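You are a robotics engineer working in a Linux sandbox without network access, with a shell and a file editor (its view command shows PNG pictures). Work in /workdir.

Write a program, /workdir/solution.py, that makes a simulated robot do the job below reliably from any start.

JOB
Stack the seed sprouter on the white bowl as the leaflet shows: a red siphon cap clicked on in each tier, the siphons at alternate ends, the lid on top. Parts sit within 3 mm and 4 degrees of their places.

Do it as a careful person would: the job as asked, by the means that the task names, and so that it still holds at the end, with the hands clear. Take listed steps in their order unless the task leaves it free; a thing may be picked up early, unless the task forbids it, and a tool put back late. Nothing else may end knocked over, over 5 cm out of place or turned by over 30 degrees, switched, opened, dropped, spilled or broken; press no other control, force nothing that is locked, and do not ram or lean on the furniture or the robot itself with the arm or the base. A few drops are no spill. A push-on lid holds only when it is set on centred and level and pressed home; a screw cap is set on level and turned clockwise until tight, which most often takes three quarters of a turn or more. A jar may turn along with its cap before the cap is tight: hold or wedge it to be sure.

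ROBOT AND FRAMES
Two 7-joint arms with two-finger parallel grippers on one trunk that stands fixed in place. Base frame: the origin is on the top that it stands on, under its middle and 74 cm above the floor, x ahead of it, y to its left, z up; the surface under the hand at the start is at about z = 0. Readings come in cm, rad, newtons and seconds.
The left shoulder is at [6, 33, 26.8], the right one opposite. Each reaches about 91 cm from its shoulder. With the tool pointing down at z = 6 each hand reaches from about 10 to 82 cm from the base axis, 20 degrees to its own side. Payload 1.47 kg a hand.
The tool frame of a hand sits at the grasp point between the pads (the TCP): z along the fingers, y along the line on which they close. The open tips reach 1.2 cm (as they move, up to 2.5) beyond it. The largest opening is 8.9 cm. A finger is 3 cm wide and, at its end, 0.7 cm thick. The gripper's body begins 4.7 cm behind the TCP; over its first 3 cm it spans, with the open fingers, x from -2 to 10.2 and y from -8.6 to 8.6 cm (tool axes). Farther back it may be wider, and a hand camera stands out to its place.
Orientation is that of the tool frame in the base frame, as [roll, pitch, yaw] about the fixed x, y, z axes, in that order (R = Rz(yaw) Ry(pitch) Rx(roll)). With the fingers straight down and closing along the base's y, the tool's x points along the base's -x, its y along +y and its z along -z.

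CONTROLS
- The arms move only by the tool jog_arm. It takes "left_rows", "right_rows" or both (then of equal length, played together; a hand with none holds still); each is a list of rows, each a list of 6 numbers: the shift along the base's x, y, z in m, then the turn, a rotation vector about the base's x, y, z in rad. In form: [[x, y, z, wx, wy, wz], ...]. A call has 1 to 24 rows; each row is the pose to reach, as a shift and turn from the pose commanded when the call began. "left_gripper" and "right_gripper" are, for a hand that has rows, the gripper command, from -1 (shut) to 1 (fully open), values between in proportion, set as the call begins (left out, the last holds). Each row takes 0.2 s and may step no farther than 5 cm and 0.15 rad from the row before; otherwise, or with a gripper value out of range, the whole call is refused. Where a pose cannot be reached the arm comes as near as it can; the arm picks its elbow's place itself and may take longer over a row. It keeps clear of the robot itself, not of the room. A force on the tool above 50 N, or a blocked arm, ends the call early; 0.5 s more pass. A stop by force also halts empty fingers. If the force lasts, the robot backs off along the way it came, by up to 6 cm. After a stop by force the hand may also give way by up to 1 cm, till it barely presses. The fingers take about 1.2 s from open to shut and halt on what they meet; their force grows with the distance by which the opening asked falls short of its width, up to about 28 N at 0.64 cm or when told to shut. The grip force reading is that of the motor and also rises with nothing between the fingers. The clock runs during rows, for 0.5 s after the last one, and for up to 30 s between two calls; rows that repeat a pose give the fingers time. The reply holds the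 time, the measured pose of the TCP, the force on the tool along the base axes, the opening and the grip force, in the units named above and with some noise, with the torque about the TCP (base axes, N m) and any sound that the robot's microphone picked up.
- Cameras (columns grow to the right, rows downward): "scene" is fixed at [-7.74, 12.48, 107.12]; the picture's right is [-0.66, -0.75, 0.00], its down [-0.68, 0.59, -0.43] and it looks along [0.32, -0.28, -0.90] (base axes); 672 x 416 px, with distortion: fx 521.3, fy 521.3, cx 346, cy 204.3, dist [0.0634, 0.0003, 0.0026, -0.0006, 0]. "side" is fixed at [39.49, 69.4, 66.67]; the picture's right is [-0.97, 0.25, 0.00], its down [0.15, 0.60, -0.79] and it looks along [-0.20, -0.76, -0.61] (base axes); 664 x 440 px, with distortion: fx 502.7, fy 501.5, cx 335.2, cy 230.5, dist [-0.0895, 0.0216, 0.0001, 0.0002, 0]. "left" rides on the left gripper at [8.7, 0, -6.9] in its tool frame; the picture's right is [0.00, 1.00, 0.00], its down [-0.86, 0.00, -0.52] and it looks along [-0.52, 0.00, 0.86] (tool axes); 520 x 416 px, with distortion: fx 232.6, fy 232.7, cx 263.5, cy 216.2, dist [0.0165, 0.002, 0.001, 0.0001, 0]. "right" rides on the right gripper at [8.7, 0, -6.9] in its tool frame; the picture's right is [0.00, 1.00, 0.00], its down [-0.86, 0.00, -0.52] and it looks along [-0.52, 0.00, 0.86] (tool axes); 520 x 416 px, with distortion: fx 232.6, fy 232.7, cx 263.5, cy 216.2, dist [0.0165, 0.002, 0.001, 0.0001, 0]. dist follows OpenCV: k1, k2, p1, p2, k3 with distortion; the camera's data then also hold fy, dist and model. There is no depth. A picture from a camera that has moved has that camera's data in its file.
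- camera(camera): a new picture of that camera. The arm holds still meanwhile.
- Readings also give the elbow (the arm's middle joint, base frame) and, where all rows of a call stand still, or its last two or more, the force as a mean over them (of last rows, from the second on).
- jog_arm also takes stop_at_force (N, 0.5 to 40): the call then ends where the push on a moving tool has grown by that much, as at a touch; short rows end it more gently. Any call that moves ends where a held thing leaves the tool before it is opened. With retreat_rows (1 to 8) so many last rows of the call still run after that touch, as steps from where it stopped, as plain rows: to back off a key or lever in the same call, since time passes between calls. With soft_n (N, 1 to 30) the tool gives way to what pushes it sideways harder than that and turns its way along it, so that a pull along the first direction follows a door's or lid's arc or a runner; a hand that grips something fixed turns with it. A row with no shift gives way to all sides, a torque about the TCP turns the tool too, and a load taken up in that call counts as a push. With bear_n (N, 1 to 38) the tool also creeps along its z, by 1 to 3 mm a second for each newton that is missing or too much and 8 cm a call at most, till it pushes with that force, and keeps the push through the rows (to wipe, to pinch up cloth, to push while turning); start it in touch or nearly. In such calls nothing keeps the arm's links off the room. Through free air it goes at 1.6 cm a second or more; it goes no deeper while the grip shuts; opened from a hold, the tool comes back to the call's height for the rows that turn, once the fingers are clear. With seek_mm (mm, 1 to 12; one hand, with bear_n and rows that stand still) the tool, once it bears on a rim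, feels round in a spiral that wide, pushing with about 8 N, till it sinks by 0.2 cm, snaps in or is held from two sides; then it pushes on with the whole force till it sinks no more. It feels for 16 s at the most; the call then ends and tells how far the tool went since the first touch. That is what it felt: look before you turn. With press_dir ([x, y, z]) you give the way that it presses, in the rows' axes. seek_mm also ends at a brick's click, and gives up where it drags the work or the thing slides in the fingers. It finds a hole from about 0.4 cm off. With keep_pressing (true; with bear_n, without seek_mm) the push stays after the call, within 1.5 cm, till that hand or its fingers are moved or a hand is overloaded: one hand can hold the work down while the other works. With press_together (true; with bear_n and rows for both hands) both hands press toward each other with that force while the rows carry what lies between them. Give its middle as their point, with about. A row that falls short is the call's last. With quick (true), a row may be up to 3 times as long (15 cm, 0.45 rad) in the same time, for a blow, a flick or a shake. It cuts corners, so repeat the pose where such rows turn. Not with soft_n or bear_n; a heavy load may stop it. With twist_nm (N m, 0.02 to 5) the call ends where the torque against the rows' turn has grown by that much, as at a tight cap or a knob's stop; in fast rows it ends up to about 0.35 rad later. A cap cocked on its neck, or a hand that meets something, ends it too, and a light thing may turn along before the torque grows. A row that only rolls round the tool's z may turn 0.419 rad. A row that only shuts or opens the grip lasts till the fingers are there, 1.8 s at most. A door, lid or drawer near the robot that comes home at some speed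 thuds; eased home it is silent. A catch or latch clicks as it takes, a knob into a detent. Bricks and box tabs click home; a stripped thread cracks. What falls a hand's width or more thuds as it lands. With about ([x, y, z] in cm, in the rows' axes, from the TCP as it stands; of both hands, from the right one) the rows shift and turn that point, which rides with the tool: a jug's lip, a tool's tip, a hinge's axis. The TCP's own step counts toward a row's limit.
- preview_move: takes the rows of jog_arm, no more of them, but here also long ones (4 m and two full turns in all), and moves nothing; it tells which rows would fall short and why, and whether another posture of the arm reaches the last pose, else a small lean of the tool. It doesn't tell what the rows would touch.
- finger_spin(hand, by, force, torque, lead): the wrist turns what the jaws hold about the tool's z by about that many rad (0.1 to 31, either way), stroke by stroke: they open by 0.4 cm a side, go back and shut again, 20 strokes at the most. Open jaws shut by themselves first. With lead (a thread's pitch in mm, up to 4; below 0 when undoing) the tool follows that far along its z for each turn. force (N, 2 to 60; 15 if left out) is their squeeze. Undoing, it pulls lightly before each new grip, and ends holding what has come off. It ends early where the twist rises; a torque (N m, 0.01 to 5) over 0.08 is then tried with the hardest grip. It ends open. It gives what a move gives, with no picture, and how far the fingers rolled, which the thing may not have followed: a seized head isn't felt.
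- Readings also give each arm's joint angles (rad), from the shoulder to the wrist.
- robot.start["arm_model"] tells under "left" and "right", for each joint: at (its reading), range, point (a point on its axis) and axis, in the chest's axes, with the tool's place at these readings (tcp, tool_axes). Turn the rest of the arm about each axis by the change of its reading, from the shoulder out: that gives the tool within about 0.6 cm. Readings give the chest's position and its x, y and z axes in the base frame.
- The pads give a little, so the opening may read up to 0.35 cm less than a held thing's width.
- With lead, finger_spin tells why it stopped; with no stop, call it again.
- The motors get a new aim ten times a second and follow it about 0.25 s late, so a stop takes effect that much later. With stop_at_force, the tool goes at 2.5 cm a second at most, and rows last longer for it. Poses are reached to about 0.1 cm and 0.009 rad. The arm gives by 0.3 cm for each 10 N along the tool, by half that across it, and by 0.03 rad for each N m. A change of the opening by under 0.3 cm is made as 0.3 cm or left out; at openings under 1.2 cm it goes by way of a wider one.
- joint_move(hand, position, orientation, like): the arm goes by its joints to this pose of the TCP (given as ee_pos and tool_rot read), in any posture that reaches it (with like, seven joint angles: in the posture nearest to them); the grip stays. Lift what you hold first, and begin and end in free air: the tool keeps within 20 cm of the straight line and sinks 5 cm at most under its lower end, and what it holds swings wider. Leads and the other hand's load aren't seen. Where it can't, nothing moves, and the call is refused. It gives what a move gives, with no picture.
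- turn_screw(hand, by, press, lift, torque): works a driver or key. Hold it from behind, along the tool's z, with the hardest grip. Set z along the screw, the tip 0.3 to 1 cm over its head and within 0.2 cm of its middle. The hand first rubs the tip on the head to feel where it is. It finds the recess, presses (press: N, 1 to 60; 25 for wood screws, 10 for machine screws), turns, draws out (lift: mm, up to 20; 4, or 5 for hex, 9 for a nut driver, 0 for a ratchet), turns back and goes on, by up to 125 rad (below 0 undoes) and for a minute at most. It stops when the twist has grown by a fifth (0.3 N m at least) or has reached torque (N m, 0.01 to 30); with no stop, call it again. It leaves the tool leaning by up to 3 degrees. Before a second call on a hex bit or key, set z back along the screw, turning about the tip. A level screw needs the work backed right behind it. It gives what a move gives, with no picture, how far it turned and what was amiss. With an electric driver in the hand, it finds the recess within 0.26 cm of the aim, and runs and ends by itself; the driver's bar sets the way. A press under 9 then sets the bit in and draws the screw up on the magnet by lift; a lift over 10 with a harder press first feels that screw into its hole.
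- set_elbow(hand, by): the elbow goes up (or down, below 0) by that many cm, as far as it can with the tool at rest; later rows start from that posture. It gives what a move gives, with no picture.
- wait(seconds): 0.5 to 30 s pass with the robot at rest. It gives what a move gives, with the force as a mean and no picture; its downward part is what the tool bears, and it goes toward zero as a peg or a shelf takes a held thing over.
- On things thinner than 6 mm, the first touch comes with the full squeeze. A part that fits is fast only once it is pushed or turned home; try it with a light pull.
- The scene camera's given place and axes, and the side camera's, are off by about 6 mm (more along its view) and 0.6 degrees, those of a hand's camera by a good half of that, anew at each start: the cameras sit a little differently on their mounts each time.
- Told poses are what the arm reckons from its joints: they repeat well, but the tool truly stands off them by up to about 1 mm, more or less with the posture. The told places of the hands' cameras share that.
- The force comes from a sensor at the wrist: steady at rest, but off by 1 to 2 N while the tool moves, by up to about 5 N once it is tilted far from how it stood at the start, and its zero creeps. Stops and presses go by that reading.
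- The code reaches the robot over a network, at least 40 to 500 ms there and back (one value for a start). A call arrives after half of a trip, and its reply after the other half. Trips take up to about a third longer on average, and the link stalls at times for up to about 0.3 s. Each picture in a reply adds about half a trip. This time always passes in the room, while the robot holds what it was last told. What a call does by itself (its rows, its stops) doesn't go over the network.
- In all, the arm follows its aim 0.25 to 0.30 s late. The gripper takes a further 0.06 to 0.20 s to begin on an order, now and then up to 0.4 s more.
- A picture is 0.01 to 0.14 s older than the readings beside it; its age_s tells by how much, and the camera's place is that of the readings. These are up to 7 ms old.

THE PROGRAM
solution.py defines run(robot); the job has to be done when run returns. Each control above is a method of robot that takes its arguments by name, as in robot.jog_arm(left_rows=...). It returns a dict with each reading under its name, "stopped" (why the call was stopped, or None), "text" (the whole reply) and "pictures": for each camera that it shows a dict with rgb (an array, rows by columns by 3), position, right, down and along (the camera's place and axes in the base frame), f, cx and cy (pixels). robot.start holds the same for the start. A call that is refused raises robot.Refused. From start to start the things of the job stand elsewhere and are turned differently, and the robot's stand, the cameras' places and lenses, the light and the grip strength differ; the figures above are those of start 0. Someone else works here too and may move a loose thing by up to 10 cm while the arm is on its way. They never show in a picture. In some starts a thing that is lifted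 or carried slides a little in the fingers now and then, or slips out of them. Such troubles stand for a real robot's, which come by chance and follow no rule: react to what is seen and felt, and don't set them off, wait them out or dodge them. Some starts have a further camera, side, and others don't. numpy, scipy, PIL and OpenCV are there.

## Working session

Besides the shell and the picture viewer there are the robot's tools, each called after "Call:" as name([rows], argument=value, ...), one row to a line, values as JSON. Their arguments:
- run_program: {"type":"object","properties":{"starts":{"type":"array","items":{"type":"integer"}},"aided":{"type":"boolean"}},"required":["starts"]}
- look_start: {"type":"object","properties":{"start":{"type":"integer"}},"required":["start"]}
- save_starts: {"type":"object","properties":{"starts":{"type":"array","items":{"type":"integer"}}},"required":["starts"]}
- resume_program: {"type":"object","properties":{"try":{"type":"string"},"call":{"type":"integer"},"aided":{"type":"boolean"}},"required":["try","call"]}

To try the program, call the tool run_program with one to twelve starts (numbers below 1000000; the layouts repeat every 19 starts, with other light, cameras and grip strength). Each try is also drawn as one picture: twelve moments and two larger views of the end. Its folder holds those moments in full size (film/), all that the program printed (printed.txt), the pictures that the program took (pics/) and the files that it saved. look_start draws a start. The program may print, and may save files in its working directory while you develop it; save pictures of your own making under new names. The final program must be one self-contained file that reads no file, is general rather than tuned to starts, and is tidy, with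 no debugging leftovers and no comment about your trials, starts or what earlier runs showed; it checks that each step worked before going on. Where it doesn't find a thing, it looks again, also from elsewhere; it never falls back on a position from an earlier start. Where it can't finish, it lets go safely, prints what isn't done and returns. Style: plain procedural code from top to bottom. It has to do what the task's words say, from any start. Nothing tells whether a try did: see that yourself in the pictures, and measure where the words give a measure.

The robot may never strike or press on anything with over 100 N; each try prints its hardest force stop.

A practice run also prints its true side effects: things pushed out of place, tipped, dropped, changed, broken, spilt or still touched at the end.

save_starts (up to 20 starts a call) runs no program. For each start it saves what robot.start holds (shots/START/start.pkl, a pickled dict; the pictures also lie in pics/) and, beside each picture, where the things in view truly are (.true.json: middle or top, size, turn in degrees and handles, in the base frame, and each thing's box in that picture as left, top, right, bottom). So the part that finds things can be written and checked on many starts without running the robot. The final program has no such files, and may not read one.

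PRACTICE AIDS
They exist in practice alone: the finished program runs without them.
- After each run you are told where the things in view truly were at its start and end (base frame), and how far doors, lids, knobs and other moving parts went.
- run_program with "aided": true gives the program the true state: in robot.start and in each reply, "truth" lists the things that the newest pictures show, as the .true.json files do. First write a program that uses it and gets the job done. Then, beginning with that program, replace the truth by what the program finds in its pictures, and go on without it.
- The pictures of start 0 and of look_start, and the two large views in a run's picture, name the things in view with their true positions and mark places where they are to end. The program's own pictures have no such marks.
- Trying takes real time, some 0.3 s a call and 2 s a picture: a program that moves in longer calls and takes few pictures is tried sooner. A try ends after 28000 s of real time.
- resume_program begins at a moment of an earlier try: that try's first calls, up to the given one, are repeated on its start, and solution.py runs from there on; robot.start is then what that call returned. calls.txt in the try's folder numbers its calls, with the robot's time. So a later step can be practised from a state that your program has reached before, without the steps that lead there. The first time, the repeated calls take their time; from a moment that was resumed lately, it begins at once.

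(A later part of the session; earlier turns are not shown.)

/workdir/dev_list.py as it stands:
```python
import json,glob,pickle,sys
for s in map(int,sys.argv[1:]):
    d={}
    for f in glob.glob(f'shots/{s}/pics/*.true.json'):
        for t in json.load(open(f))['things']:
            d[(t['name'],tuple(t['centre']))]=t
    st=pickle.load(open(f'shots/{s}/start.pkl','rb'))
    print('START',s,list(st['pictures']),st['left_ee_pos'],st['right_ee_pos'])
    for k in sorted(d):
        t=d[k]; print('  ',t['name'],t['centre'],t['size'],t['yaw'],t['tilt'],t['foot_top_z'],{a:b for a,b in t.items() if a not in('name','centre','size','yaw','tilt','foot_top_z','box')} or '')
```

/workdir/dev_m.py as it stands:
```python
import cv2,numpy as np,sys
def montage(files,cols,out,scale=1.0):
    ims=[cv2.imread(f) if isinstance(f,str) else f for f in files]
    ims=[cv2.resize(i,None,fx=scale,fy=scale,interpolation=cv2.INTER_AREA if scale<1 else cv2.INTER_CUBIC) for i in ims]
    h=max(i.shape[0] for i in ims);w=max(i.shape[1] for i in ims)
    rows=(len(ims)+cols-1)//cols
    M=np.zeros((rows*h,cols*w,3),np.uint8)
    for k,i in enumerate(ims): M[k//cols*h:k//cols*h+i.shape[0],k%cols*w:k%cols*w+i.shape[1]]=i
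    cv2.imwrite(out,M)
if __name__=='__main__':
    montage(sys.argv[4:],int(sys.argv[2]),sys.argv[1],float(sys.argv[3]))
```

View /workdir/v/a.png

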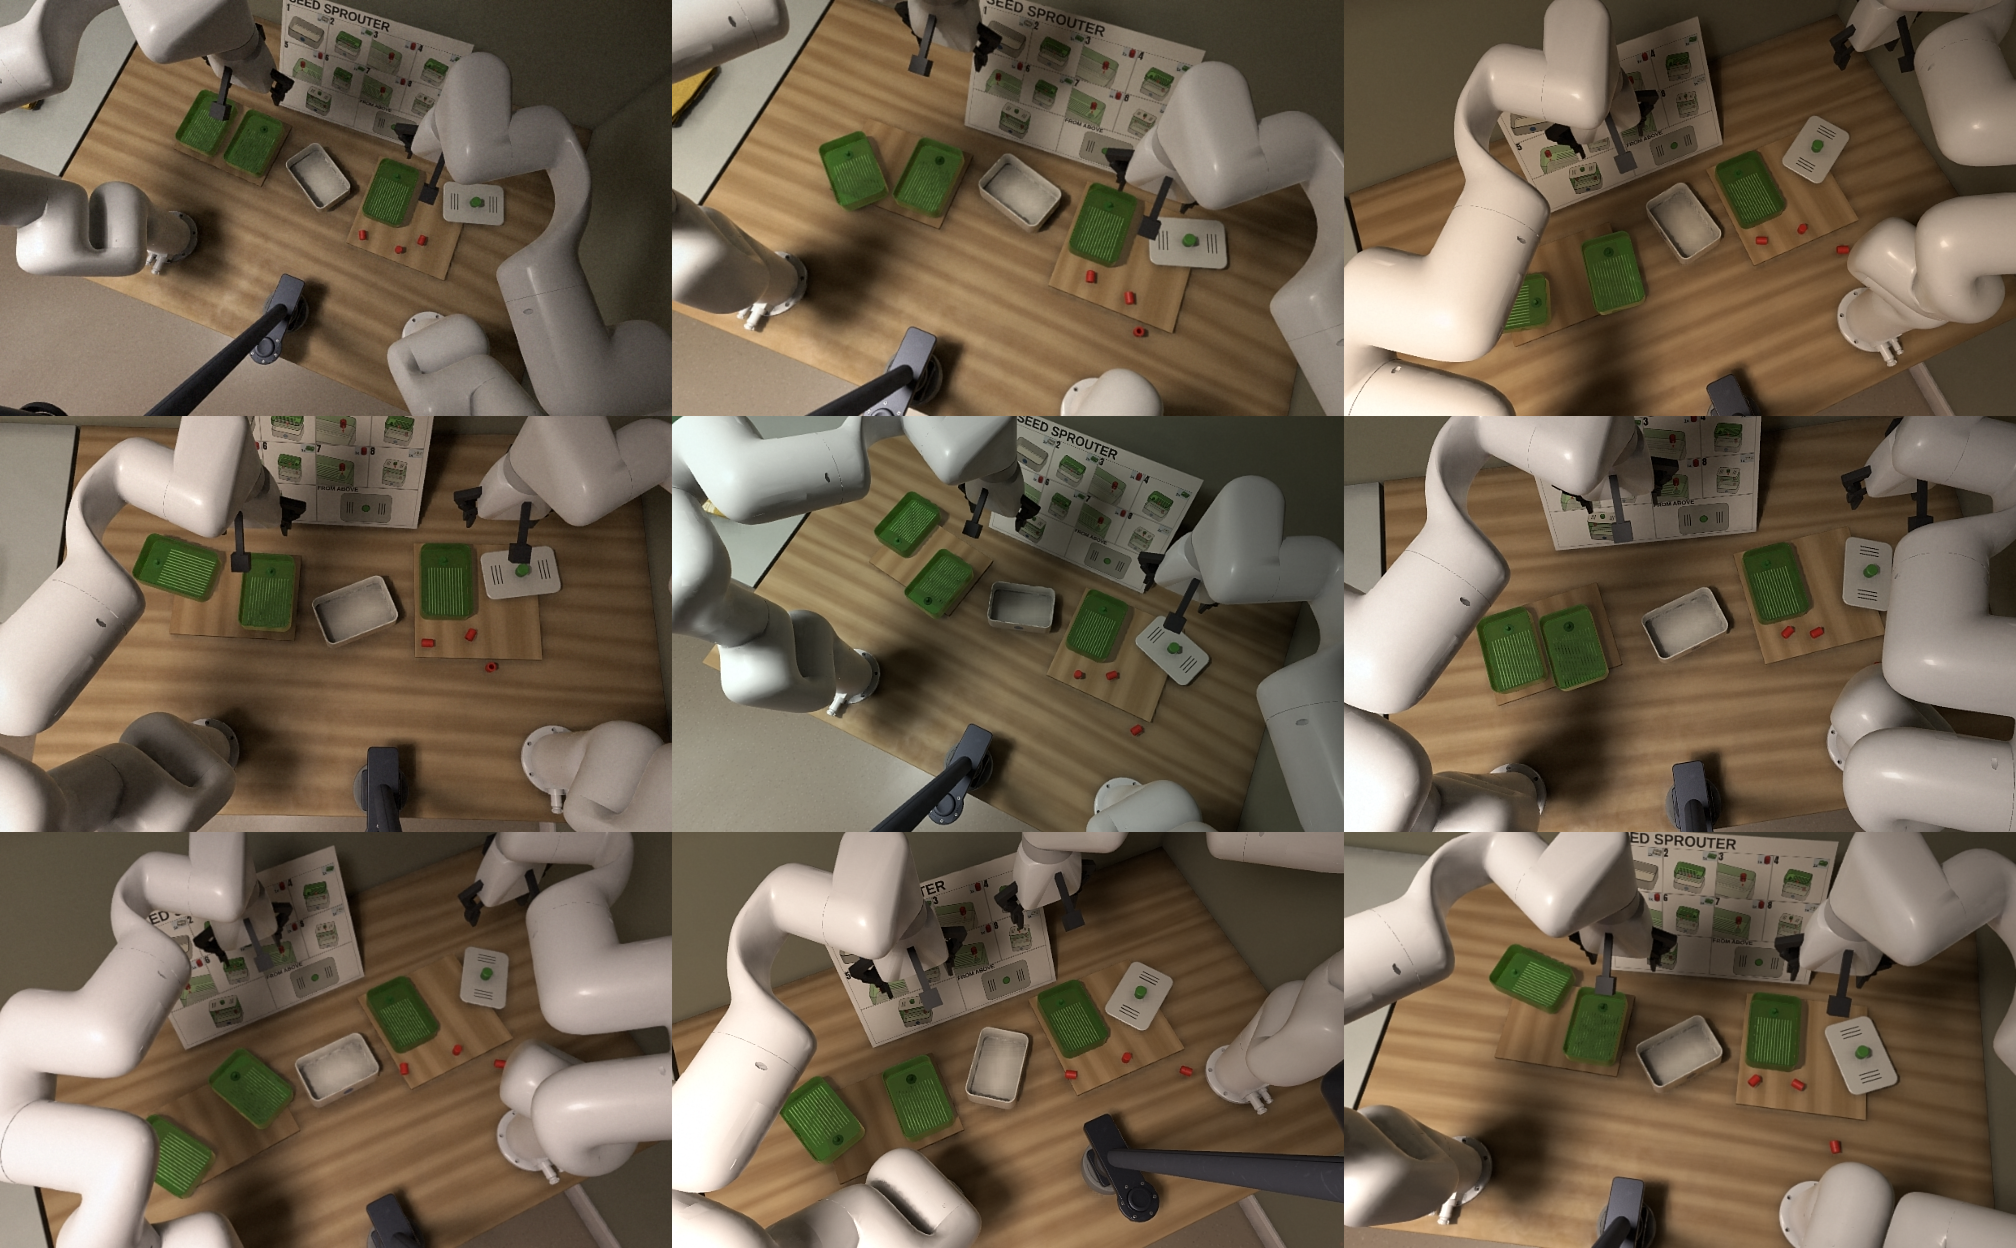

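```bash
cd /workdir; cat > lib0.py <<'E'
import numpy as np, cv2, pickle
from scipy.spatial.transform import Rotation as Rot
S={}
def note(r):
    S['r']=r
    return r
def pose(h):
    r=S['r']
    return np.array(r[h+'_ee_pos'],float), Rot.from_euler('xyz',r[h+'_tool_rot']).as_matrix()
def rz(a): return Rot.from_euler('z',a,degrees=True).as_matrix()
def ry(a): return Rot.from_euler('y',a,degrees=True).as_matrix()
def rx(a): return Rot.from_euler('x',a,degrees=True).as_matrix()
DOWN=np.diag([-1.,1,-1])
CAM=np.array([8.7,0,-6.9])
def move(robot,h,p,R=None,grip=None,step=4.0,**kw):
    for it in range(6):
        p0,R0=pose(h)
        if R is None: R=R0
        d=np.array(p,float)-p0; w=Rot.from_matrix(R@R0.T).as_rotvec()
        n=max(1,int(np.ceil(max(np.linalg.norm(d)/step,np.linalg.norm(w)/0.14))))
        rows=[list(np.r_[d/100,w]*(k+1)/n) for k in range(min(n,24))]
        a={h+'_rows':rows}
        if grip is not None: a[h+'_gripper']=grip
        r=note(robot.jog_arm(**a,**kw))
        if r['stopped']: print('stopped',r['stopped'])
        if n<=24: break
    return r
def show(h,tag=''):
    r=S['r']; print(tag,'t',r['clock'],r[h+'_ee_pos'],r[h+'_tool_rot'],'F',r[h+'_contact_force'],'gap',r[h+'_finger_gap'],r[h+'_grasp_force'],'q',r[h+'_joint angles'])
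def things(name):
    return [t for t in S['truth'] if t['name']==name]
E
cat > ex1.py <<'E'
def run(robot):
    note(robot.start)
    tr=robot.start['truth']; print(type(tr)); print(tr)
    S['truth']=tr['things'] if isinstance(tr,dict) else tr
    L=things('sprouter leaflet')[0]
    c=np.array(L['centre']); n=np.array([-0.81,0,0.59]); up=np.array([0.59,0,0.81])
    R=ry(-23)@DOWN
    h='left'
    first=True
    for u,v,d in [(0,0,27),(13,6,16),(4,6,16),(-5,6,16),(-13,6,16),(-13,-2,16),(-5,-2,16),(4,-2,16),(13,-2,16),(10,-8,16),(-10,-8,16)]:
        cam=c+n*d+up*v+np.array([0,u,0])
        r=move(robot,h,cam-R@CAM,R); show(h)
        if first: print(r['text'], r['pictures'].keys()); first=False
        r=note(robot.camera(camera=h))
    print(r['text'])
E
cat lib0.py ex1.py > solution.py; python3 dev_list.py 3 | grep -i leaf
```

```text
   sprouter leaflet [62.8, -2.1, 13.3] [42.0, 19.3, 26.5] -90.0 0 [0.0, 26.5] 
```

Call:
run_program(starts=[3], aided=true)

```text
start 3: the program crashed; ended at 2 s after 2 calls; force stops 0; side effects: none; picture: runs/002_start3/film.png
truly, at the start (base frame, cm): drip bowl middle [38.8, -7.0, 2.4], turned -170.0 degrees; sprouting tier middle [34.8, 10.2, 2.9], turned -8.0 degrees; sprouting tier middle [36.9, 30.9, 2.9], turned -105.0 degrees; sprouting tier middle [39.9, -22.8, 2.9], turned 0.0 degrees; sprouter lid middle [43.2, -41.3, 2.4], turned -57.0 degrees; siphon cap middle [29.0, -20.4, 1.8], turned 62.0 degrees; siphon cap middle [27.7, -29.4, 2.0], turned -90.0 degrees; siphon cap middle [20.6, -35.3, 0.9], turned 68.0 degrees; sprouter leaflet middle [62.8, -2.1, 13.3], turned -90.0 degrees; siphon board middle [36.9, -29.4, 0.5], turned -90.0 degrees; tray board middle [37.8, 19.9, 0.5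], turned -93.0 degrees
truly, at the end (base frame, cm): drip bowl middle [38.8, -7.0, 2.4], turned -170.0 degrees; sprouting tier middle [34.8, 10.2, 2.9], turned -8.0 degrees; sprouting tier middle [36.9, 30.9, 2.9], turned -105.0 degrees; sprouting tier middle [39.9, -22.8, 2.9], turned 0.0 degrees; sprouter lid middle [43.2, -41.3, 2.4], turned -57.0 degrees; siphon cap middle [29.0, -20.4, 1.8], turned 62.0 degrees; siphon cap middle [27.7, -29.4, 2.0], turned -90.0 degrees; siphon cap middle [20.6, -35.3, 0.9], turned 68.0 degrees; sprouter leaflet middle [62.8, -2.1, 13.3], turned -90.0 degrees; siphon board middle [36.9, -29.4, 0.5], turned -90.0 degrees; tray board middle [37.8, 19.9, 0.5], turned -93.0 degrees
 10.0, 4.0], 'yaw': 0.0, 'tilt': 0, 'foot_top_z': [0.9, 4.9]}, {'name': 'sprouter lid', 'centre': [43.2, -41.3, 2.4], 'size': [15.0, 10.0, 2.9], 'yaw': -57.0, 'tilt': 0, 'foot_top_z': [0.9, 3.8]}, {'name': 'siphon cap', 'centre': [29.0, -20.4, 1.8], 'size': [1.7, 1.7, 2.2], 'yaw': 62.0, 'tilt': 90, 'foot_top_z': [0.9, 2.6]}, {'name': 'siphon cap', 'centre': [27.7, -29.4, 2.0], 'size': [1.7, 1.7, 2.2], 'yaw': -90.0, 'tilt': 0, 'foot_top_z': [0.9, 3.1]}, {'name': 'siphon cap', 'centre': [20.6, -35.3, 0.9], 'size': [1.7, 1.7, 2.2], 'yaw': 68.0, 'tilt': 90, 'foot_top_z': [0.0, 1.7]}, {'name': 'sprouter leaflet', 'centre': [62.8, -2.1, 13.3], 'size': [42.0, 19.3, 26.5], 'yaw': -90.0, 'tilt': 0, 'foot_top_z': [0.0, 26.5]}, {'name': 'siphon board', 'centre': [36.9, -29.4, 0.5], 'size': [25.0, 24.0, 0.9], 'yaw': -90.0, 'tilt': 0, 'foot_top_z': [0.0, 0.9]}, {'name': 'tray board', 'centre': [37.8, 19.9, 0.5], 'size': [25.0, 18.0, 0.9], 'yaw': -93.0, 'tilt': 0, 'foot_top_z': [0.0, 0.9]}]
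 t 1.3 [51.56, -2.1, 26.35] [3.138, 0.396, 3.138] F [0.1, 0.9, -0.3] gap 8.88 0.1 q [0.529, 0.131, 0.222, 1.887, -0.391, 0.867, -2.183]
clock: 1.3
left_ee_pos: [51.56, -2.1, 26.35]
left_tool_rot: [3.138, 0.396, 3.138]
left_contact_force: [0.1, 0.9, -0.3]
left_ft_torque: [-0.14, 0.0, -0.07]
left_finger_gap: 8.88
left_grasp_force: 0.1
left_joint angles: [0.529, 0.131, 0.222, 1.887, -0.391, 0.867, -2.183]
left_elbow: [13.11, 27.5, 55.2]
right_ee_pos: [46.51, -45.65, 30.3]
right_tool_rot: [-3.141, 0.0, -3.14]
right_contact_force: [0.0, 0.0, -0.1]
right_ft_torque: [0.01, 0.0, 0.0]
right_finger_gap: 8.88
right_grasp_force: 0.0
right_joint angles: [-1.134, -0.26, 0.74, 2.021, 0.18, 1.319, 2.683]
right_elbow: [7.61, -28.1, 56.11]
left joints allow a turn about the tool's z of: [0.873, -5.236]
chest position: [-0.01, -0.03, 26.8]
chest axes: [[1.0, 0.0, 0.0], [0.0, 1.0, 0.0], [0.0, 0.0, 1.0]] dict_keys([])
Traceback (most recent call last):
  File "solution.py", line 43, in run
    r=move(robot,h,cam-R@CAM,R); show(h)
  File "solution.py", line 17, in move
    p0,R0=pose(h)
          ~~~~^^^
  File "solution.py", line 9, in pose
    return np.array(r[h+'_ee_pos'],float), Rot.from_euler('xyz',r[h+'_tool_rot']).as_matrix()
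                    ~^^^^^^^^^^^^^
KeyError: 'left_ee_pos'
```

```bash
cd /workdir; python3 - <<'E'
s=open('lib0.py').read()
s=s.replace("    S['r']=r\n","    S.setdefault('r',{}).update(r)\n")
open('lib0.py','w').write(s)
s=open('ex1.py').read()
s=s.replace("print(type(tr)); print(tr)","print(type(tr))").replace("    print(r['text'])\n","    print(r['text'],r.keys(), {k:v for k,v in r['pictures'][h].items() if k!='rgb'})\n")
open('ex1.py','w').write(s)
E
cat lib0.py ex1.py > solution.py
```

```text
(no output)
```

Call:
run_program(starts=[3], aided=true)

```text
start 3: the program ran to its end; ended at 21 s after 22 calls; force stops 0; side effects: none; picture: runs/003_start3/film.png
truly, at the start (base frame, cm): drip bowl middle [38.8, -7.0, 2.4], turned -170.0 degrees; sprouting tier middle [34.8, 10.2, 2.9], turned -8.0 degrees; sprouting tier middle [36.9, 30.9, 2.9], turned -105.0 degrees; sprouting tier middle [39.9, -22.8, 2.9], turned 0.0 degrees; sprouter lid middle [43.2, -41.3, 2.4], turned -57.0 degrees; siphon cap middle [29.0, -20.4, 1.8], turned 62.0 degrees; siphon cap middle [27.7, -29.4, 2.0], turned -90.0 degrees; siphon cap middle [20.6, -35.3, 0.9], turned 68.0 degrees; sprouter leaflet middle [62.8, -2.1, 13.3], turned -90.0 degrees; siphon board middle [36.9, -29.4, 0.5], turned -90.0 degrees; tray board middle [37.8, 19.9, 0.5], turned -93.0 degrees
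truly, at the end (base frame, cm): drip bowl middle [38.8, -7.0, 2.4], turned -170.0 degrees; sprouting tier middle [34.8, 10.2, 2.9], turned -8.0 degrees; sprouting tier middle [36.9, 30.9, 2.9], turned -105.0 degrees; sprouting tier middle [39.9, -22.8, 2.9], turned 0.0 degrees; sprouter lid middle [43.2, -41.3, 2.4], turned -57.0 degrees; siphon cap middle [29.0, -20.4, 1.8], turned 62.0 degrees; siphon cap middle [27.7, -29.4, 2.0], turned -90.0 degrees; siphon cap middle [20.6, -35.3, 0.9], turned 68.0 degrees; sprouter leaflet middle [62.8, -2.1, 13.3], turned -90.0 degrees; siphon board middle [36.9, -29.4, 0.5], turned -90.0 degrees; tray board middle [37.8, 19.9, 0.5], turned -93.0 degrees
.16, 26.35]
left_tool_rot: [-3.142, 0.402, 3.138]
left_contact_force: [0.3, 0.9, -0.2]
left_ft_torque: [-0.14, 0.03, -0.07]
left_finger_gap: 8.88
left_grasp_force: 0.1
left_joint angles: [0.529, 0.129, 0.222, 1.892, -0.393, 0.859, -2.182]
left_elbow: [13.01, 27.5, 55.2]
right_ee_pos: [46.53, -45.63, 30.29]
right_tool_rot: [-3.141, 0.0, -3.14]
right_contact_force: [0.1, 0.0, 0.0]
right_ft_torque: [0.0, 0.01, 0.0]
right_finger_gap: 8.88
right_grasp_force: 0.0
right_joint angles: [-1.134, -0.26, 0.74, 2.021, 0.18, 1.319, 2.684]
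right_elbow: [7.61, -28.1, 56.11]
left joints allow a turn about the tool's z of: [0.873, -5.236]
chest position: [-0.01, -0.03, 26.8]
chest axes: [[1.0, 0.0, 0.0], [0.0, 1.0, 0.0], [0.0, 0.0, 1.0]] dict_keys([])
 t 3.3 [64.12, 11.02, 24.57] [3.14, 0.4, -3.14] F [0.2, 1.0, -0.4] gap 8.88 0.0 q [0.297, 0.251, 0.117, 1.805, -0.276, 0.737, -2.566]
 t 5.6 [64.09, 1.84, 24.63] [3.14, 0.4, 3.142] F [0.3, 1.2, -0.2] gap 8.88 0.1 q [0.426, 0.396, 0.148, 1.59, -0.358, 0.845, -2.393]
 t 7.3 [64.07, -7.06, 24.67] [-3.14, 0.403, -3.14] F [0.0, 1.2, -0.7] gap 8.88 0.1 q [0.559, 0.593, 0.162, 1.285, -0.412, 0.983, -2.279]
 t 8.9 [64.09, -15.01, 24.67] [-3.14, 0.403, -3.14] F [0.0, 1.1, -0.4] gap 8.88 0.1 q [0.702, 0.888, 0.155, 0.791, -0.431, 1.201, -2.253]
 t 11.3 [59.42, -15.3, 18.24] [-3.142, 0.401, 3.138] F [0.3, 0.9, -0.2] gap 8.88 0.1 q [0.738, 0.726, 0.11, 1.237, -0.45, 0.944, -2.11]
 t 12.9 [59.27, -7.02, 18.12] [-3.142, 0.401, 3.138] F [-0.1, 1.1, -0.4] gap 8.88 0.0 q [0.613, 0.504, 0.117, 1.602, -0.454, 0.775, -2.152]
 t 14.5 [59.38, 1.81, 18.18] [-3.14, 0.401, -3.138] F [-0.1, 1.0, -0.7] gap 8.88 0.0 q [0.473, 0.332, 0.113, 1.869, -0.426, 0.644, -2.258]
 t 16.0 [59.34, 10.87, 18.17] [-3.14, 0.401, -3.138] F [-0.3, 0.9, -0.9] gap 8.88 0.2 q [0.328, 0.192, 0.101, 2.073, -0.358, 0.536, -2.436]
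 t 17.4 [55.84, 7.95, 13.27] [3.14, 0.402, 3.138] F [-0.4, 1.3, -0.5] gap 8.88 0.0 q [0.407, 0.23, 0.086, 2.169, -0.506, 0.433, -2.229]
 t 20.4 [55.82, -12.03, 13.37] [3.14, 0.401, -3.138] F [-0.2, 1.7, -0.3] gap 8.88 0.0 q [0.714, 0.6, 0.112, 1.58, -0.525, 0.749, -1.988]
taken dict_keys(['stopped', 'text', 'taken', 'truth', 'pictures']) {'position': array([ 45.03, -12.13,  16.37]), 'right': array([-0.0053,  1.    ,  0.0017]), 'down': array([0.5854, 0.0017, 0.8107]), 'along': array([ 0.8107,  0.0053, -0.5854]), 'f': 232.6, 'cx': 263.5, 'cy': 216.2, 'fy': 232.7, 'dist': array([0.0165, 0.002 , 0.001 , 0.0001, 0.    ]), 'model': 'radial', 'age_s': 0.041}
```

```bash
cd /workdir; ls runs/003_start3 runs/003_start3/pics; python3 - <<'E'
import cv2,glob
from dev_m import montage
f=sorted(glob.glob('runs/003_start3/pics/*left.png'))
ims=[cv2.rotate(cv2.imread(x),cv2.ROTATE_180) for x in f if '000_' not in x]
print(len(ims))
montage(ims[:1],1,'v/a.png',2.5)
montage(ims[1:5],2,'v/b.png',1.9)
montage([ims[8],ims[7],ims[6],ims[5]],2,'v/c.png',1.9)
E
```

```text
runs/003_start3:
calls.txt
film
film.png
pics
printed.txt
solution.py

runs/003_start3/pics:
000_left.json
000_left.png
000_right.json
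000_right.png
000_scene.json
000_scene.png
000_side.json
000_side.png
002_left.json
002_left.png
004_left.json
004_left.png
007_left.json
007_left.png
009_left.json
009_left.png
011_left.json
011_left.png
014_left.json
014_left.png
016_left.json
016_left.png
018_left.json
018_left.png
020_left.json
020_left.png
023_left.json
023_left.png
025_left.json
025_left.png
11
```

View /workdir/v/a.png

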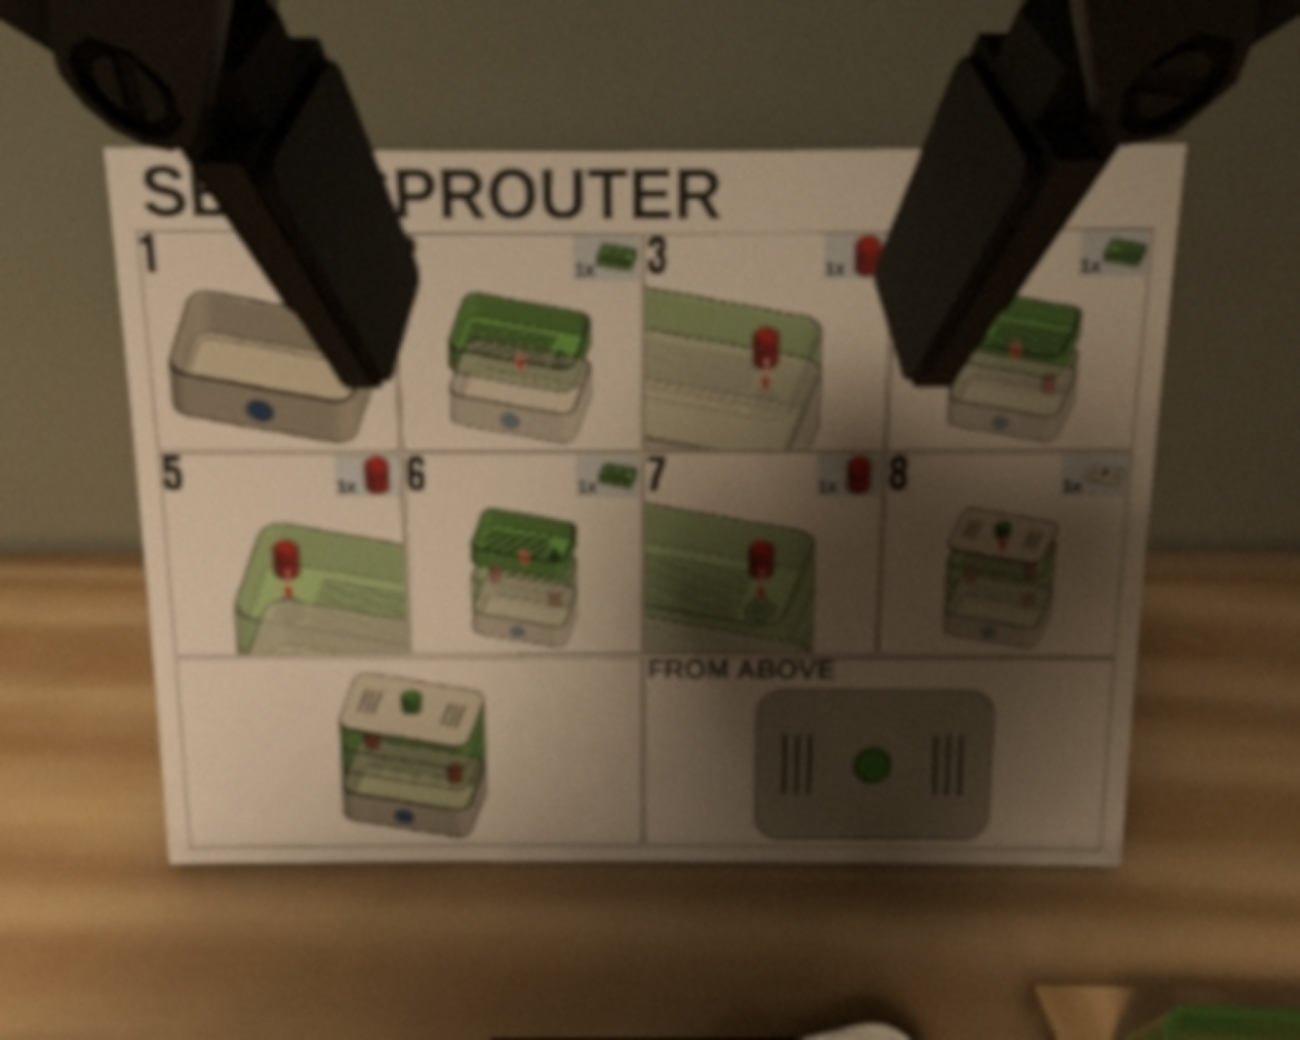

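View /workdir/v/b.png

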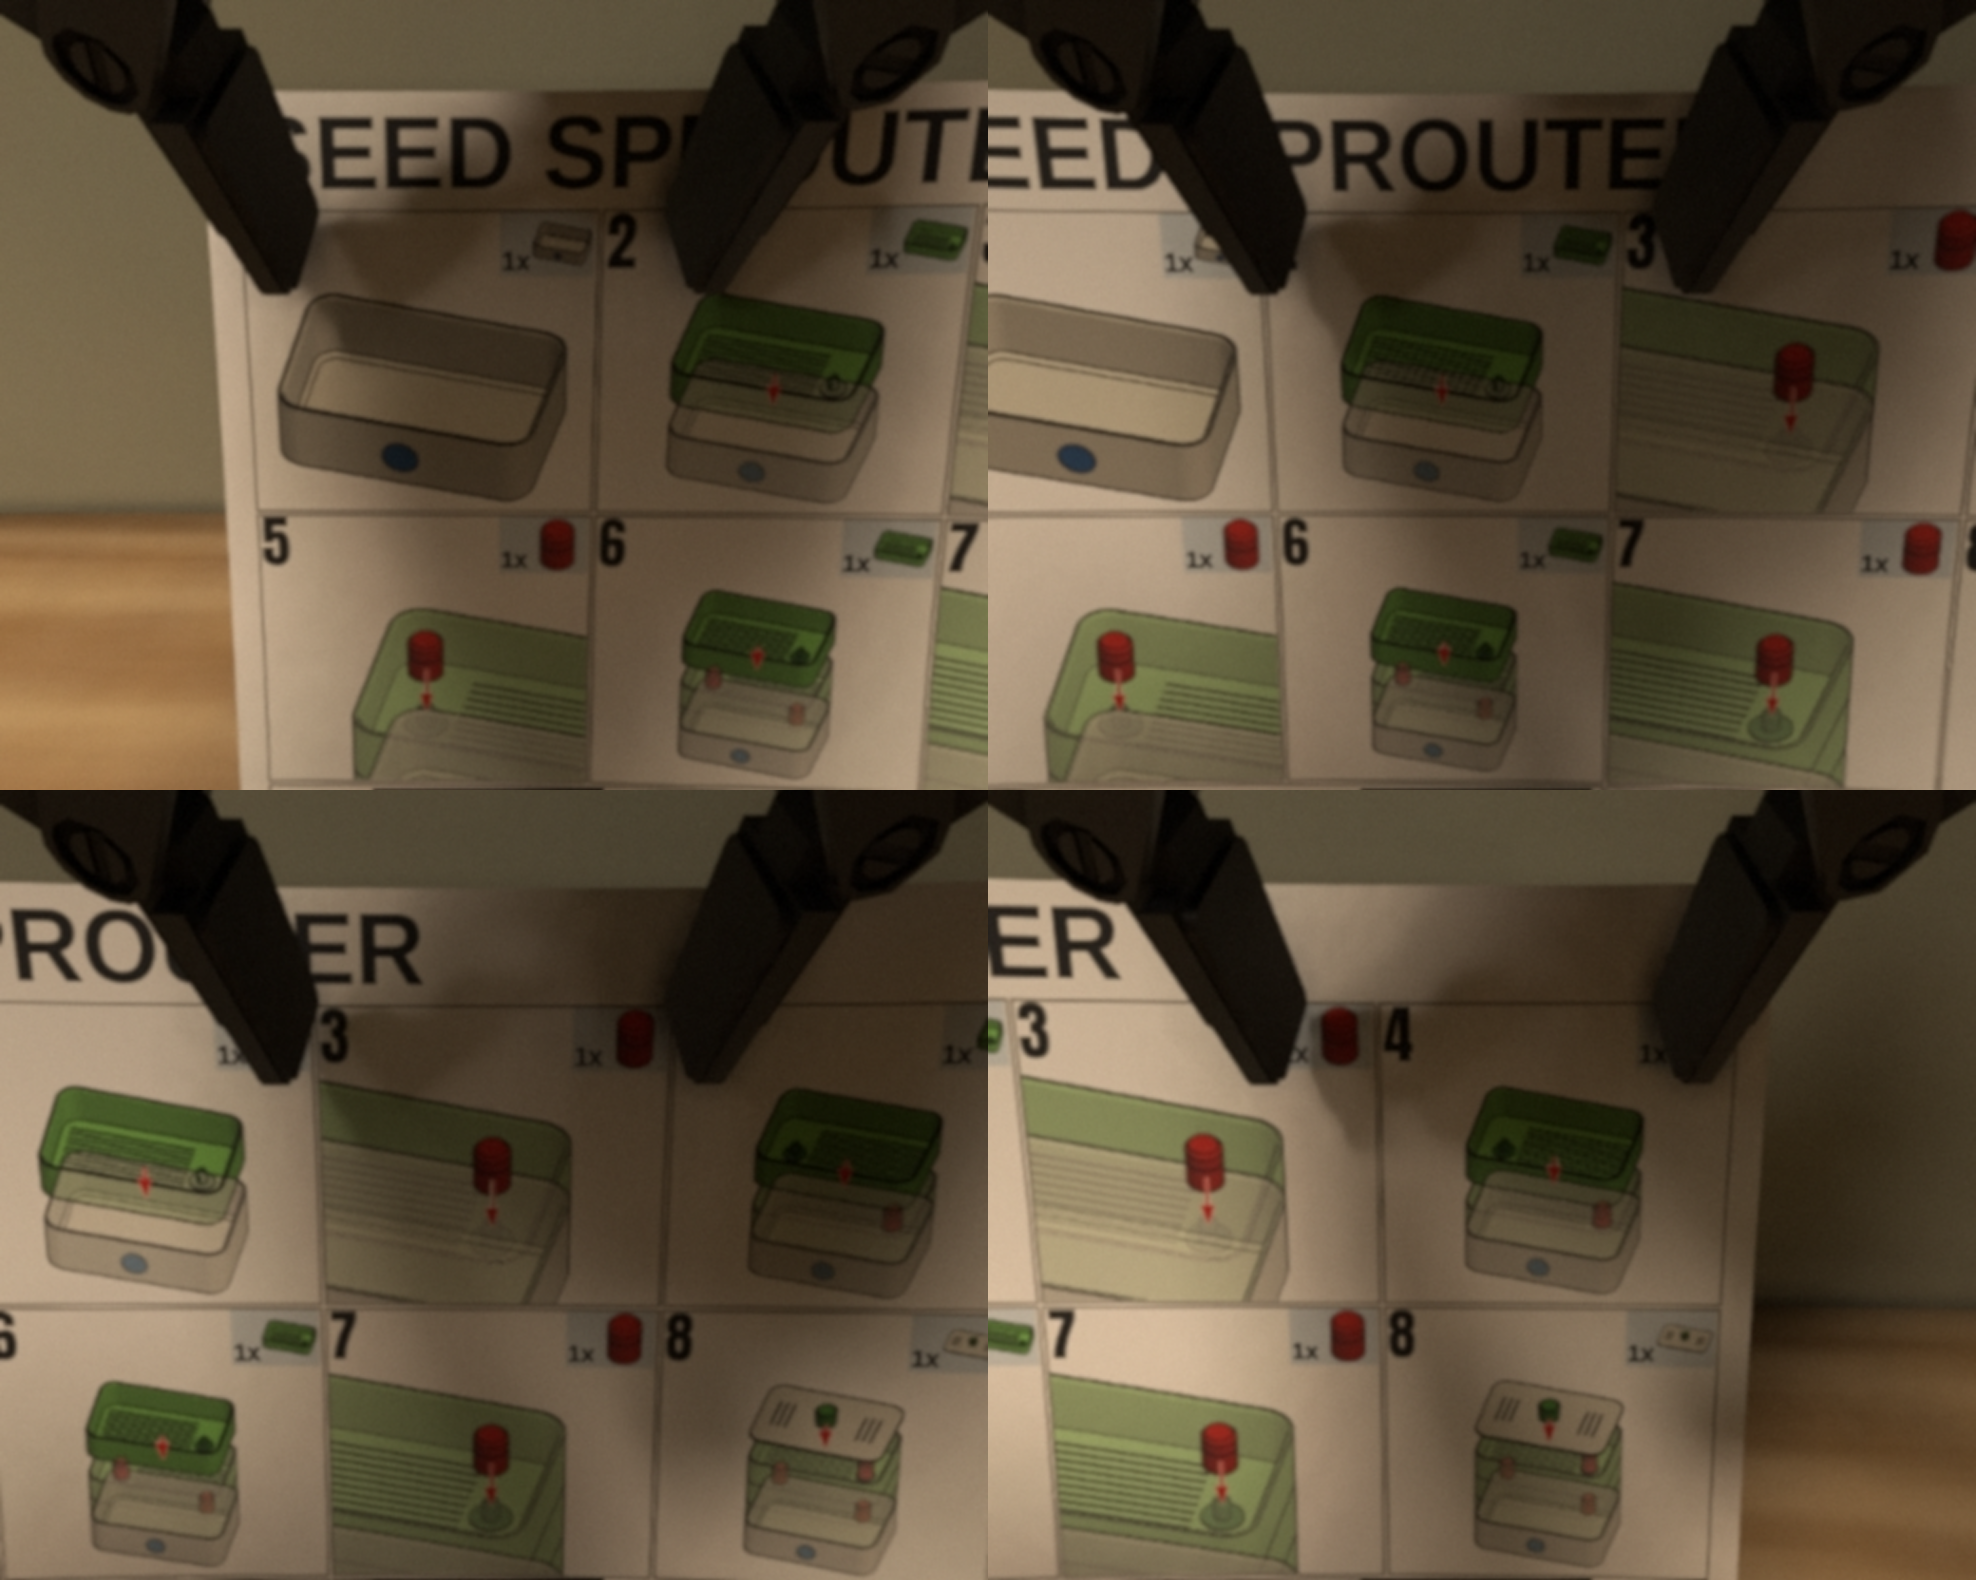

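```bash
cd /workdir; cat > dev_cam.py <<'E'
import numpy as np,cv2,json,pickle,glob
def proj(c,P):
    P=np.asarray(P,float); d=P-np.array(c['position'])
    z=d@np.array(c['along']); x=d@np.array(c['right'])/z; y=d@np.array(c['down'])/z
    k1,k2,p1,p2,k3=c['dist']; r2=x*x+y*y; g=1+k1*r2+k2*r2*r2+k3*r2**3
    u=x*g+2*p1*x*y+p2*(r2+2*x*x); v=y*g+p1*(r2+2*y*y)+2*p2*x*y
    return np.stack([c['f']*u+c['cx'],c['fy']*v+c['cy']],-1)
def truth(s):
    d={}
    for f in glob.glob(f'shots/{s}/pics/*.true.json'):
        for t in json.load(open(f))['things']: d[(t['name'],tuple(t['centre']))]=t
    return list(d.values())
def load(p):
    c=json.load(open(p+'.json')); c['rgb']=cv2.imread(p+'.png')[...,::-1].copy(); return c
E
python3 - <<'E'
from dev_cam import *
from dev_m import montage
ims=[]
for s in range(19):
    st=pickle.load(open(f'shots/{s}/start.pkl','rb'))
    L=[t for t in truth(s) if 'leaflet' in t['name']][0]
    a=np.radians(L['yaw']); ex=np.array([np.cos(a),np.sin(a),0]); ey=np.array([-np.sin(a),np.cos(a),0])
    up=ey*0.59+np.array([0,0,.81])
    u,v=np.meshgrid(np.linspace(-21,21,480),np.linspace(12,-9,240))
    P=np.array(L['centre'])+u[...,None]*ex+v[...,None]*up
    c=st['pictures']['left']; uv=proj(c,P).astype(np.float32)
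    im=cv2.remap(c['rgb'][...,::-1].copy(),uv[...,0],uv[...,1],cv2.INTER_CUBIC)
    im=np.clip(im*1.5,0,255).astype(np.uint8)
    cv2.putText(im,str(s),(5,20),0,0.7,(0,255,255),2)
    ims.append(im)
montage(ims,4,'v/a.png')
E
cat > ex2.py <<'E'
def look(robot,h,target,yaw,tilt,d):
    R=rz(yaw)@ry(tilt)@DOWN
    along=R@np.array([-0.516,0,0.856])
    cam=np.array(target)-along*d
    move(robot,h,cam-R@CAM,R); show(h)
    note(robot.camera(camera=h))
def run(robot):
    note(robot.start)
    tr=robot.start['truth']
    S['truth']=tr['things'] if isinstance(tr,dict) else tr
    h='right'
    T=[t for t in things('sprouting tier') if t['centre'][1]<-10][0]
    c=np.array(T['centre'])
    look(robot,h,c,0,20,20)
    look(robot,h,c+[4.5,0,0],0,0,15)
    look(robot,h,c+[4.5,0,0],60,-20,15)
    look(robot,h,c+[0,0,0],90,-30,20)
    move(robot,h,pose(h)[0]+[0,0,10])
    for t in things('siphon cap'):
        look(robot,h,t['centre'],0,0,13.5)
        move(robot,h,pose(h)[0]+[0,0,10])
    t=things('sprouter lid')[0]
    look(robot,h,t['centre'],0,0,18)
    look(robot,h,t['centre'],-20,-35,18)
    move(robot,h,[40,-40,30],DOWN)
    h='left'
    t=things('drip bowl')[0]
    look(robot,h,t['centre'],0,20,22)
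    look(robot,h,t['centre'],-80,-20,22)
E
cat lib0.py ex2.py > solution.py
```

```text
(no output)
```

View /workdir/v/a.png

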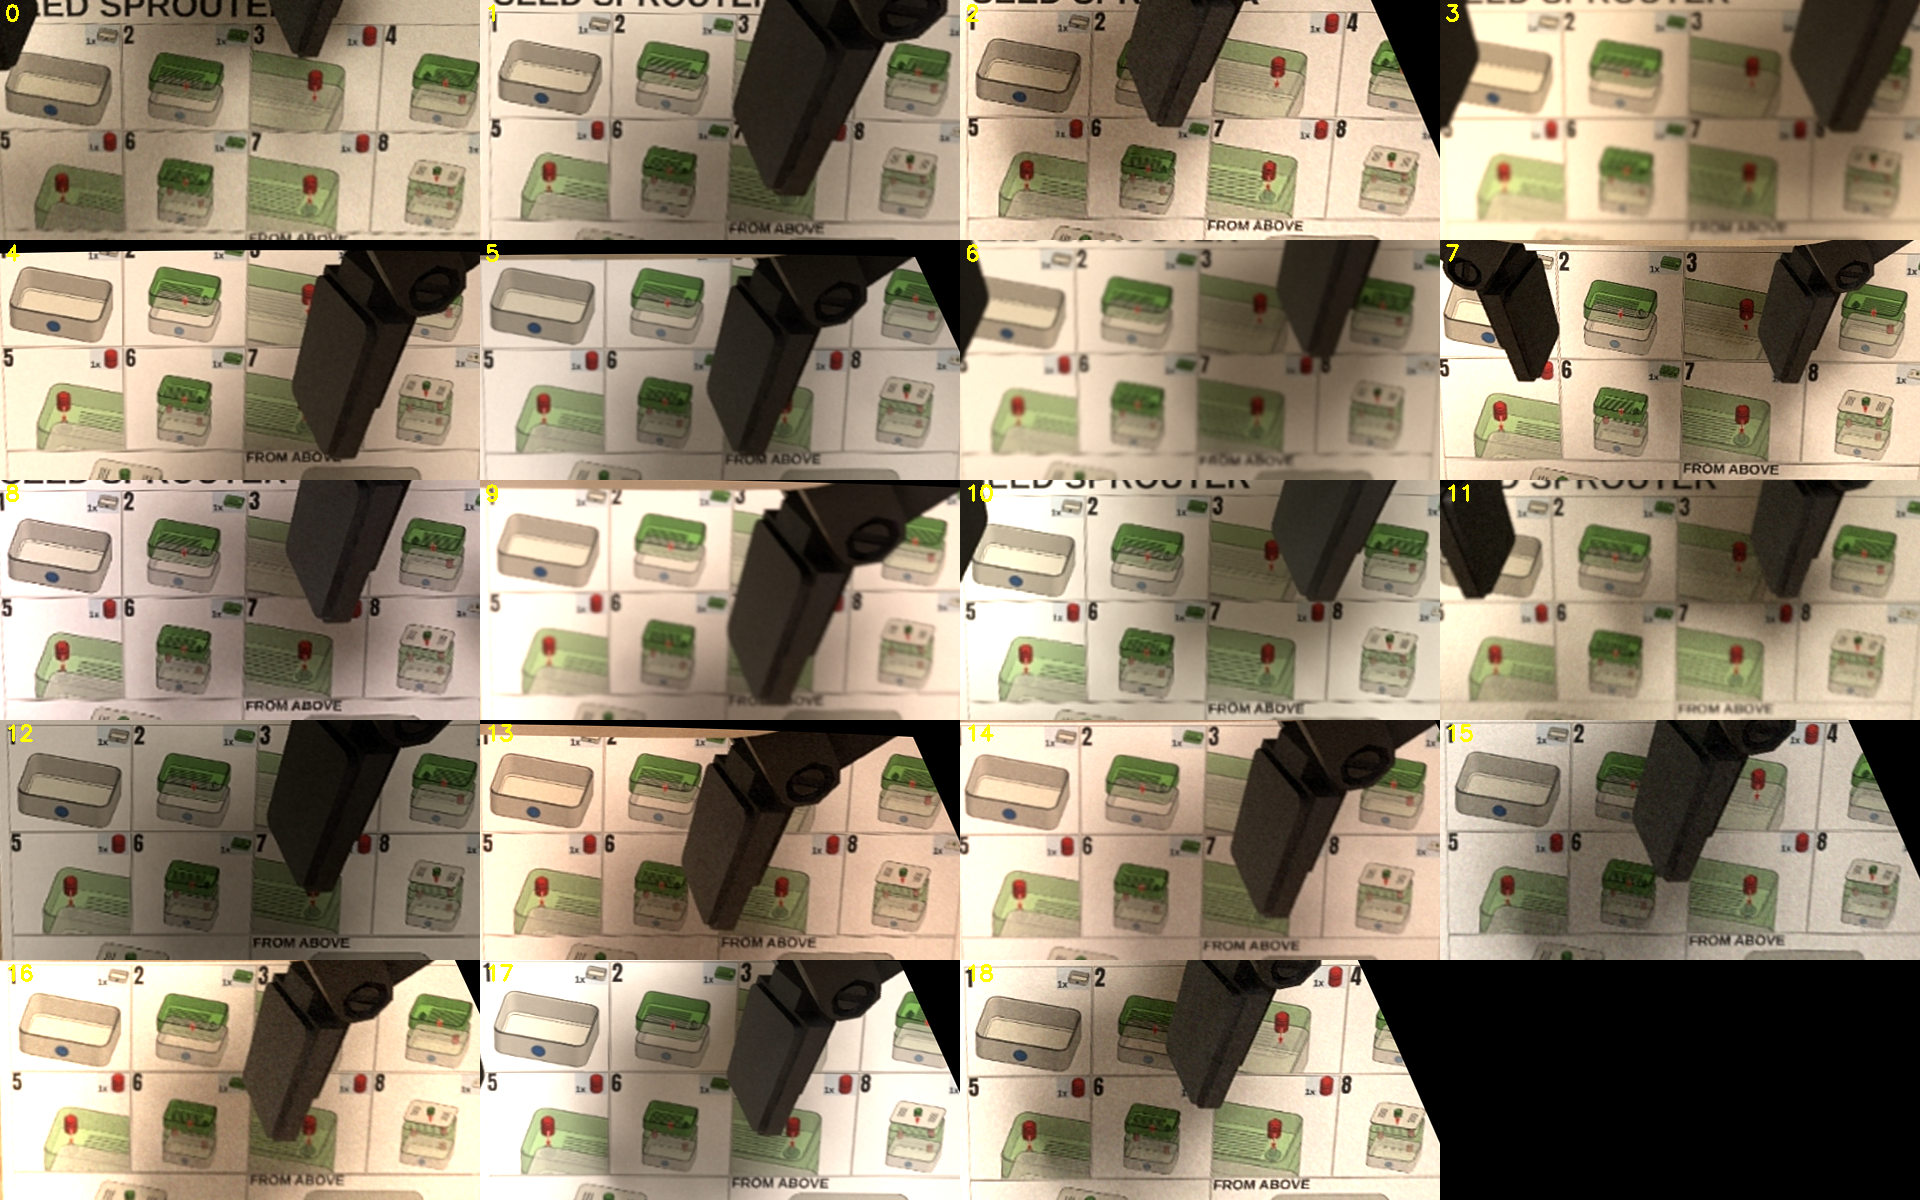

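Call:
run_program(starts=[2], aided=true)

```text
start 2: the program ran to its end; ended at 36 s after 27 calls; force stops 0; side effects: pressed on wallx- with the arm or base; picture: runs/004_start2/film.png
truly, at the start (base frame, cm): drip bowl middle [40.4, -4.9, 2.4], turned 72.0 degrees; sprouting tier middle [36.6, 13.7, 2.9], turned 0.0 degrees; sprouting tier middle [32.2, 28.8, 2.9], turned 46.0 degrees; sprouting tier middle [39.9, -22.8, 2.9], turned 0.0 degrees; sprouter lid middle [43.1, -39.7, 2.4], turned 108.0 degrees; siphon cap middle [29.3, -24.1, 1.8], turned 12.0 degrees; siphon cap middle [28.1, -32.3, 1.8], turned -153.0 degrees; siphon cap middle [22.8, -35.8, 1.1], turned -156.0 degrees; siphon board middle [36.9, -29.4, 0.5], turned -90.0 degrees; sprouter leaflet middle [62.0, -8.0, 13.3], turned -88.0 degrees; tray board middle [36.6, 20.3, 0.5], turned -90.0 degrees
truly, at the end (base frame, cm): drip bowl middle [40.4, -4.9, 2.4], turned 72.0 degrees; sprouting tier middle [36.6, 13.7, 2.9], turned 0.0 degrees; sprouting tier middle [32.2, 28.8, 2.9], turned 46.0 degrees; sprouting tier middle [39.9, -22.8, 2.9], turned 0.0 degrees; sprouter lid middle [43.1, -39.7, 2.4], turned 108.0 degrees; siphon cap middle [29.3, -24.1, 1.8], turned 12.0 degrees; siphon cap middle [28.1, -32.3, 1.8], turned -153.0 degrees; siphon cap middle [22.8, -35.8, 1.1], turned -156.0 degrees; tray board middle [36.6, 20.3, 0.5], turned -90.0 degrees; sprouter leaflet middle [62.0, -8.0, 13.3], turned -88.0 degrees; siphon board middle [36.9, -29.4, 0.5], turned -90.0 degrees
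 t 1.8 [41.86, -22.86, 13.06] [3.141, -0.353, -3.141] F [-0.2, 0.1, -0.1] gap 8.88 0.1 q [2.023, -0.449, -1.703, 2.203, -0.333, 1.248, -2.595]
 t 3.4 [45.39, -22.83, 8.83] [3.14, -0.001, -3.141] F [-0.1, -0.1, 0.2] gap 8.88 0.0 q [1.918, -0.339, -1.674, 2.433, -0.51, 0.74, -2.513]
stopped stopped in row 8 (right hand): the arm was blocked (forearm on something outside); the commanded pose is now the measured one
 t 7.1 [45.42, -24.09, 9.28] [3.114, 0.281, -2.388] F [-0.4, -0.7, -0.4] gap 8.88 0.0 q [1.592, -0.794, -1.532, 2.573, -1.066, 0.675, -3.021]
stopped stopped in row 2 (right hand): the arm was blocked (forearm on something outside); the commanded pose is now the measured one
 t 9.5 [45.64, -23.07, 9.46] [3.115, 0.281, -2.375] F [-0.1, 0.1, -0.2] gap 8.88 0.1 q [1.628, -0.801, -1.536, 2.559, -1.073, 0.686, -3.004]
stopped stopped in row 3 (right hand): the arm was blocked (forearm on something outside); the commanded pose is now the measured one
 t 13.9 [30.97, -24.15, 6.44] [-3.14, 0.0, -3.141] F [-0.2, 0.5, 0.0] gap 8.88 0.1 q [1.288, -0.693, -1.126, 2.892, -0.904, 0.827, -2.161]
stopped stopped in row 3 (right hand): the arm was blocked (forearm on something outside); the commanded pose is now the measured one
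 t 18.1 [29.71, -32.32, 6.42] [3.14, -0.002, -3.138] F [0.1, 0.3, 0.0] gap 8.88 0.1 q [0.899, -0.86, -1.107, 2.971, -0.988, 0.948, -2.435]
stopped stopped in row 3 (right hand): the arm was blocked (forearm on something outside); the commanded pose is now the measured one
 t 22.6 [24.49, -35.72, 5.72] [3.138, 0.0, 3.138] F [-0.2, 0.3, 0.2] gap 8.88 0.0 q [0.475, -1.08, -1.021, 3.145, -1.019, 1.079, -2.66]
 t 25.8 [42.55, -39.81, 10.87] [3.14, -0.007, -3.138] F [-0.2, 0.5, 0.1] gap 8.88 0.1 q [1.211, -0.62, -1.377, 2.503, -0.777, 0.951, -2.744]
 t 28.0 [38.14, -37.79, 9.12] [-3.136, 0.616, 2.792] F [0.2, 0.6, 0.4] gap 8.88 0.0 q [0.581, -0.607, -0.988, 2.986, -1.92, 0.454, -1.463]
 t 32.6 [41.95, -4.95, 14.46] [-3.141, -0.349, 3.14] F [-0.8, -0.2, 0.4] gap 8.88 0.1 q [0.541, 0.469, 0.213, 1.651, 0.143, 1.293, -2.459]
 t 36.0 [39.34, 1.63, 12.81] [-3.14, 0.348, 1.747] F [0.2, -0.2, 0.2] gap 8.88 0.2 q [-0.883, 1.094, 1.642, 2.386, -1.211, 0.929, -3.063]
```

```bash
cd /workdir; cat runs/004_start2/calls.txt | head -40; python3 - <<'E'
import cv2,glob,numpy as np
from dev_m import montage
f=sorted(glob.glob('runs/004_start2/pics/*.png'))
ims=[np.clip(cv2.rotate(cv2.imread(x),cv2.ROTATE_180)*1.4,0,255).astype(np.uint8) for x in f if '000_' not in x]
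print(len(ims))
montage(ims,4,'v/a.png',1)
E
```

```text
1 1.8 s jog_arm
2 2.0 s camera
3 3.4 s jog_arm
4 3.5 s camera
5 7.1 s jog_arm
6 7.3 s camera
7 9.5 s jog_arm
8 9.6 s camera
9 11.9 s jog_arm
10 13.9 s jog_arm
11 14.1 s camera
12 16.8 s jog_arm
13 18.1 s jog_arm
14 18.2 s camera
15 21.1 s jog_arm
16 22.6 s jog_arm
17 22.7 s camera
18 24.2 s jog_arm
19 25.8 s jog_arm
20 26.0 s camera
21 28.0 s jog_arm
22 28.2 s camera
23 30.4 s jog_arm
24 32.6 s jog_arm
25 32.8 s camera
26 36.0 s jog_arm
27 36.2 s camera
11
```

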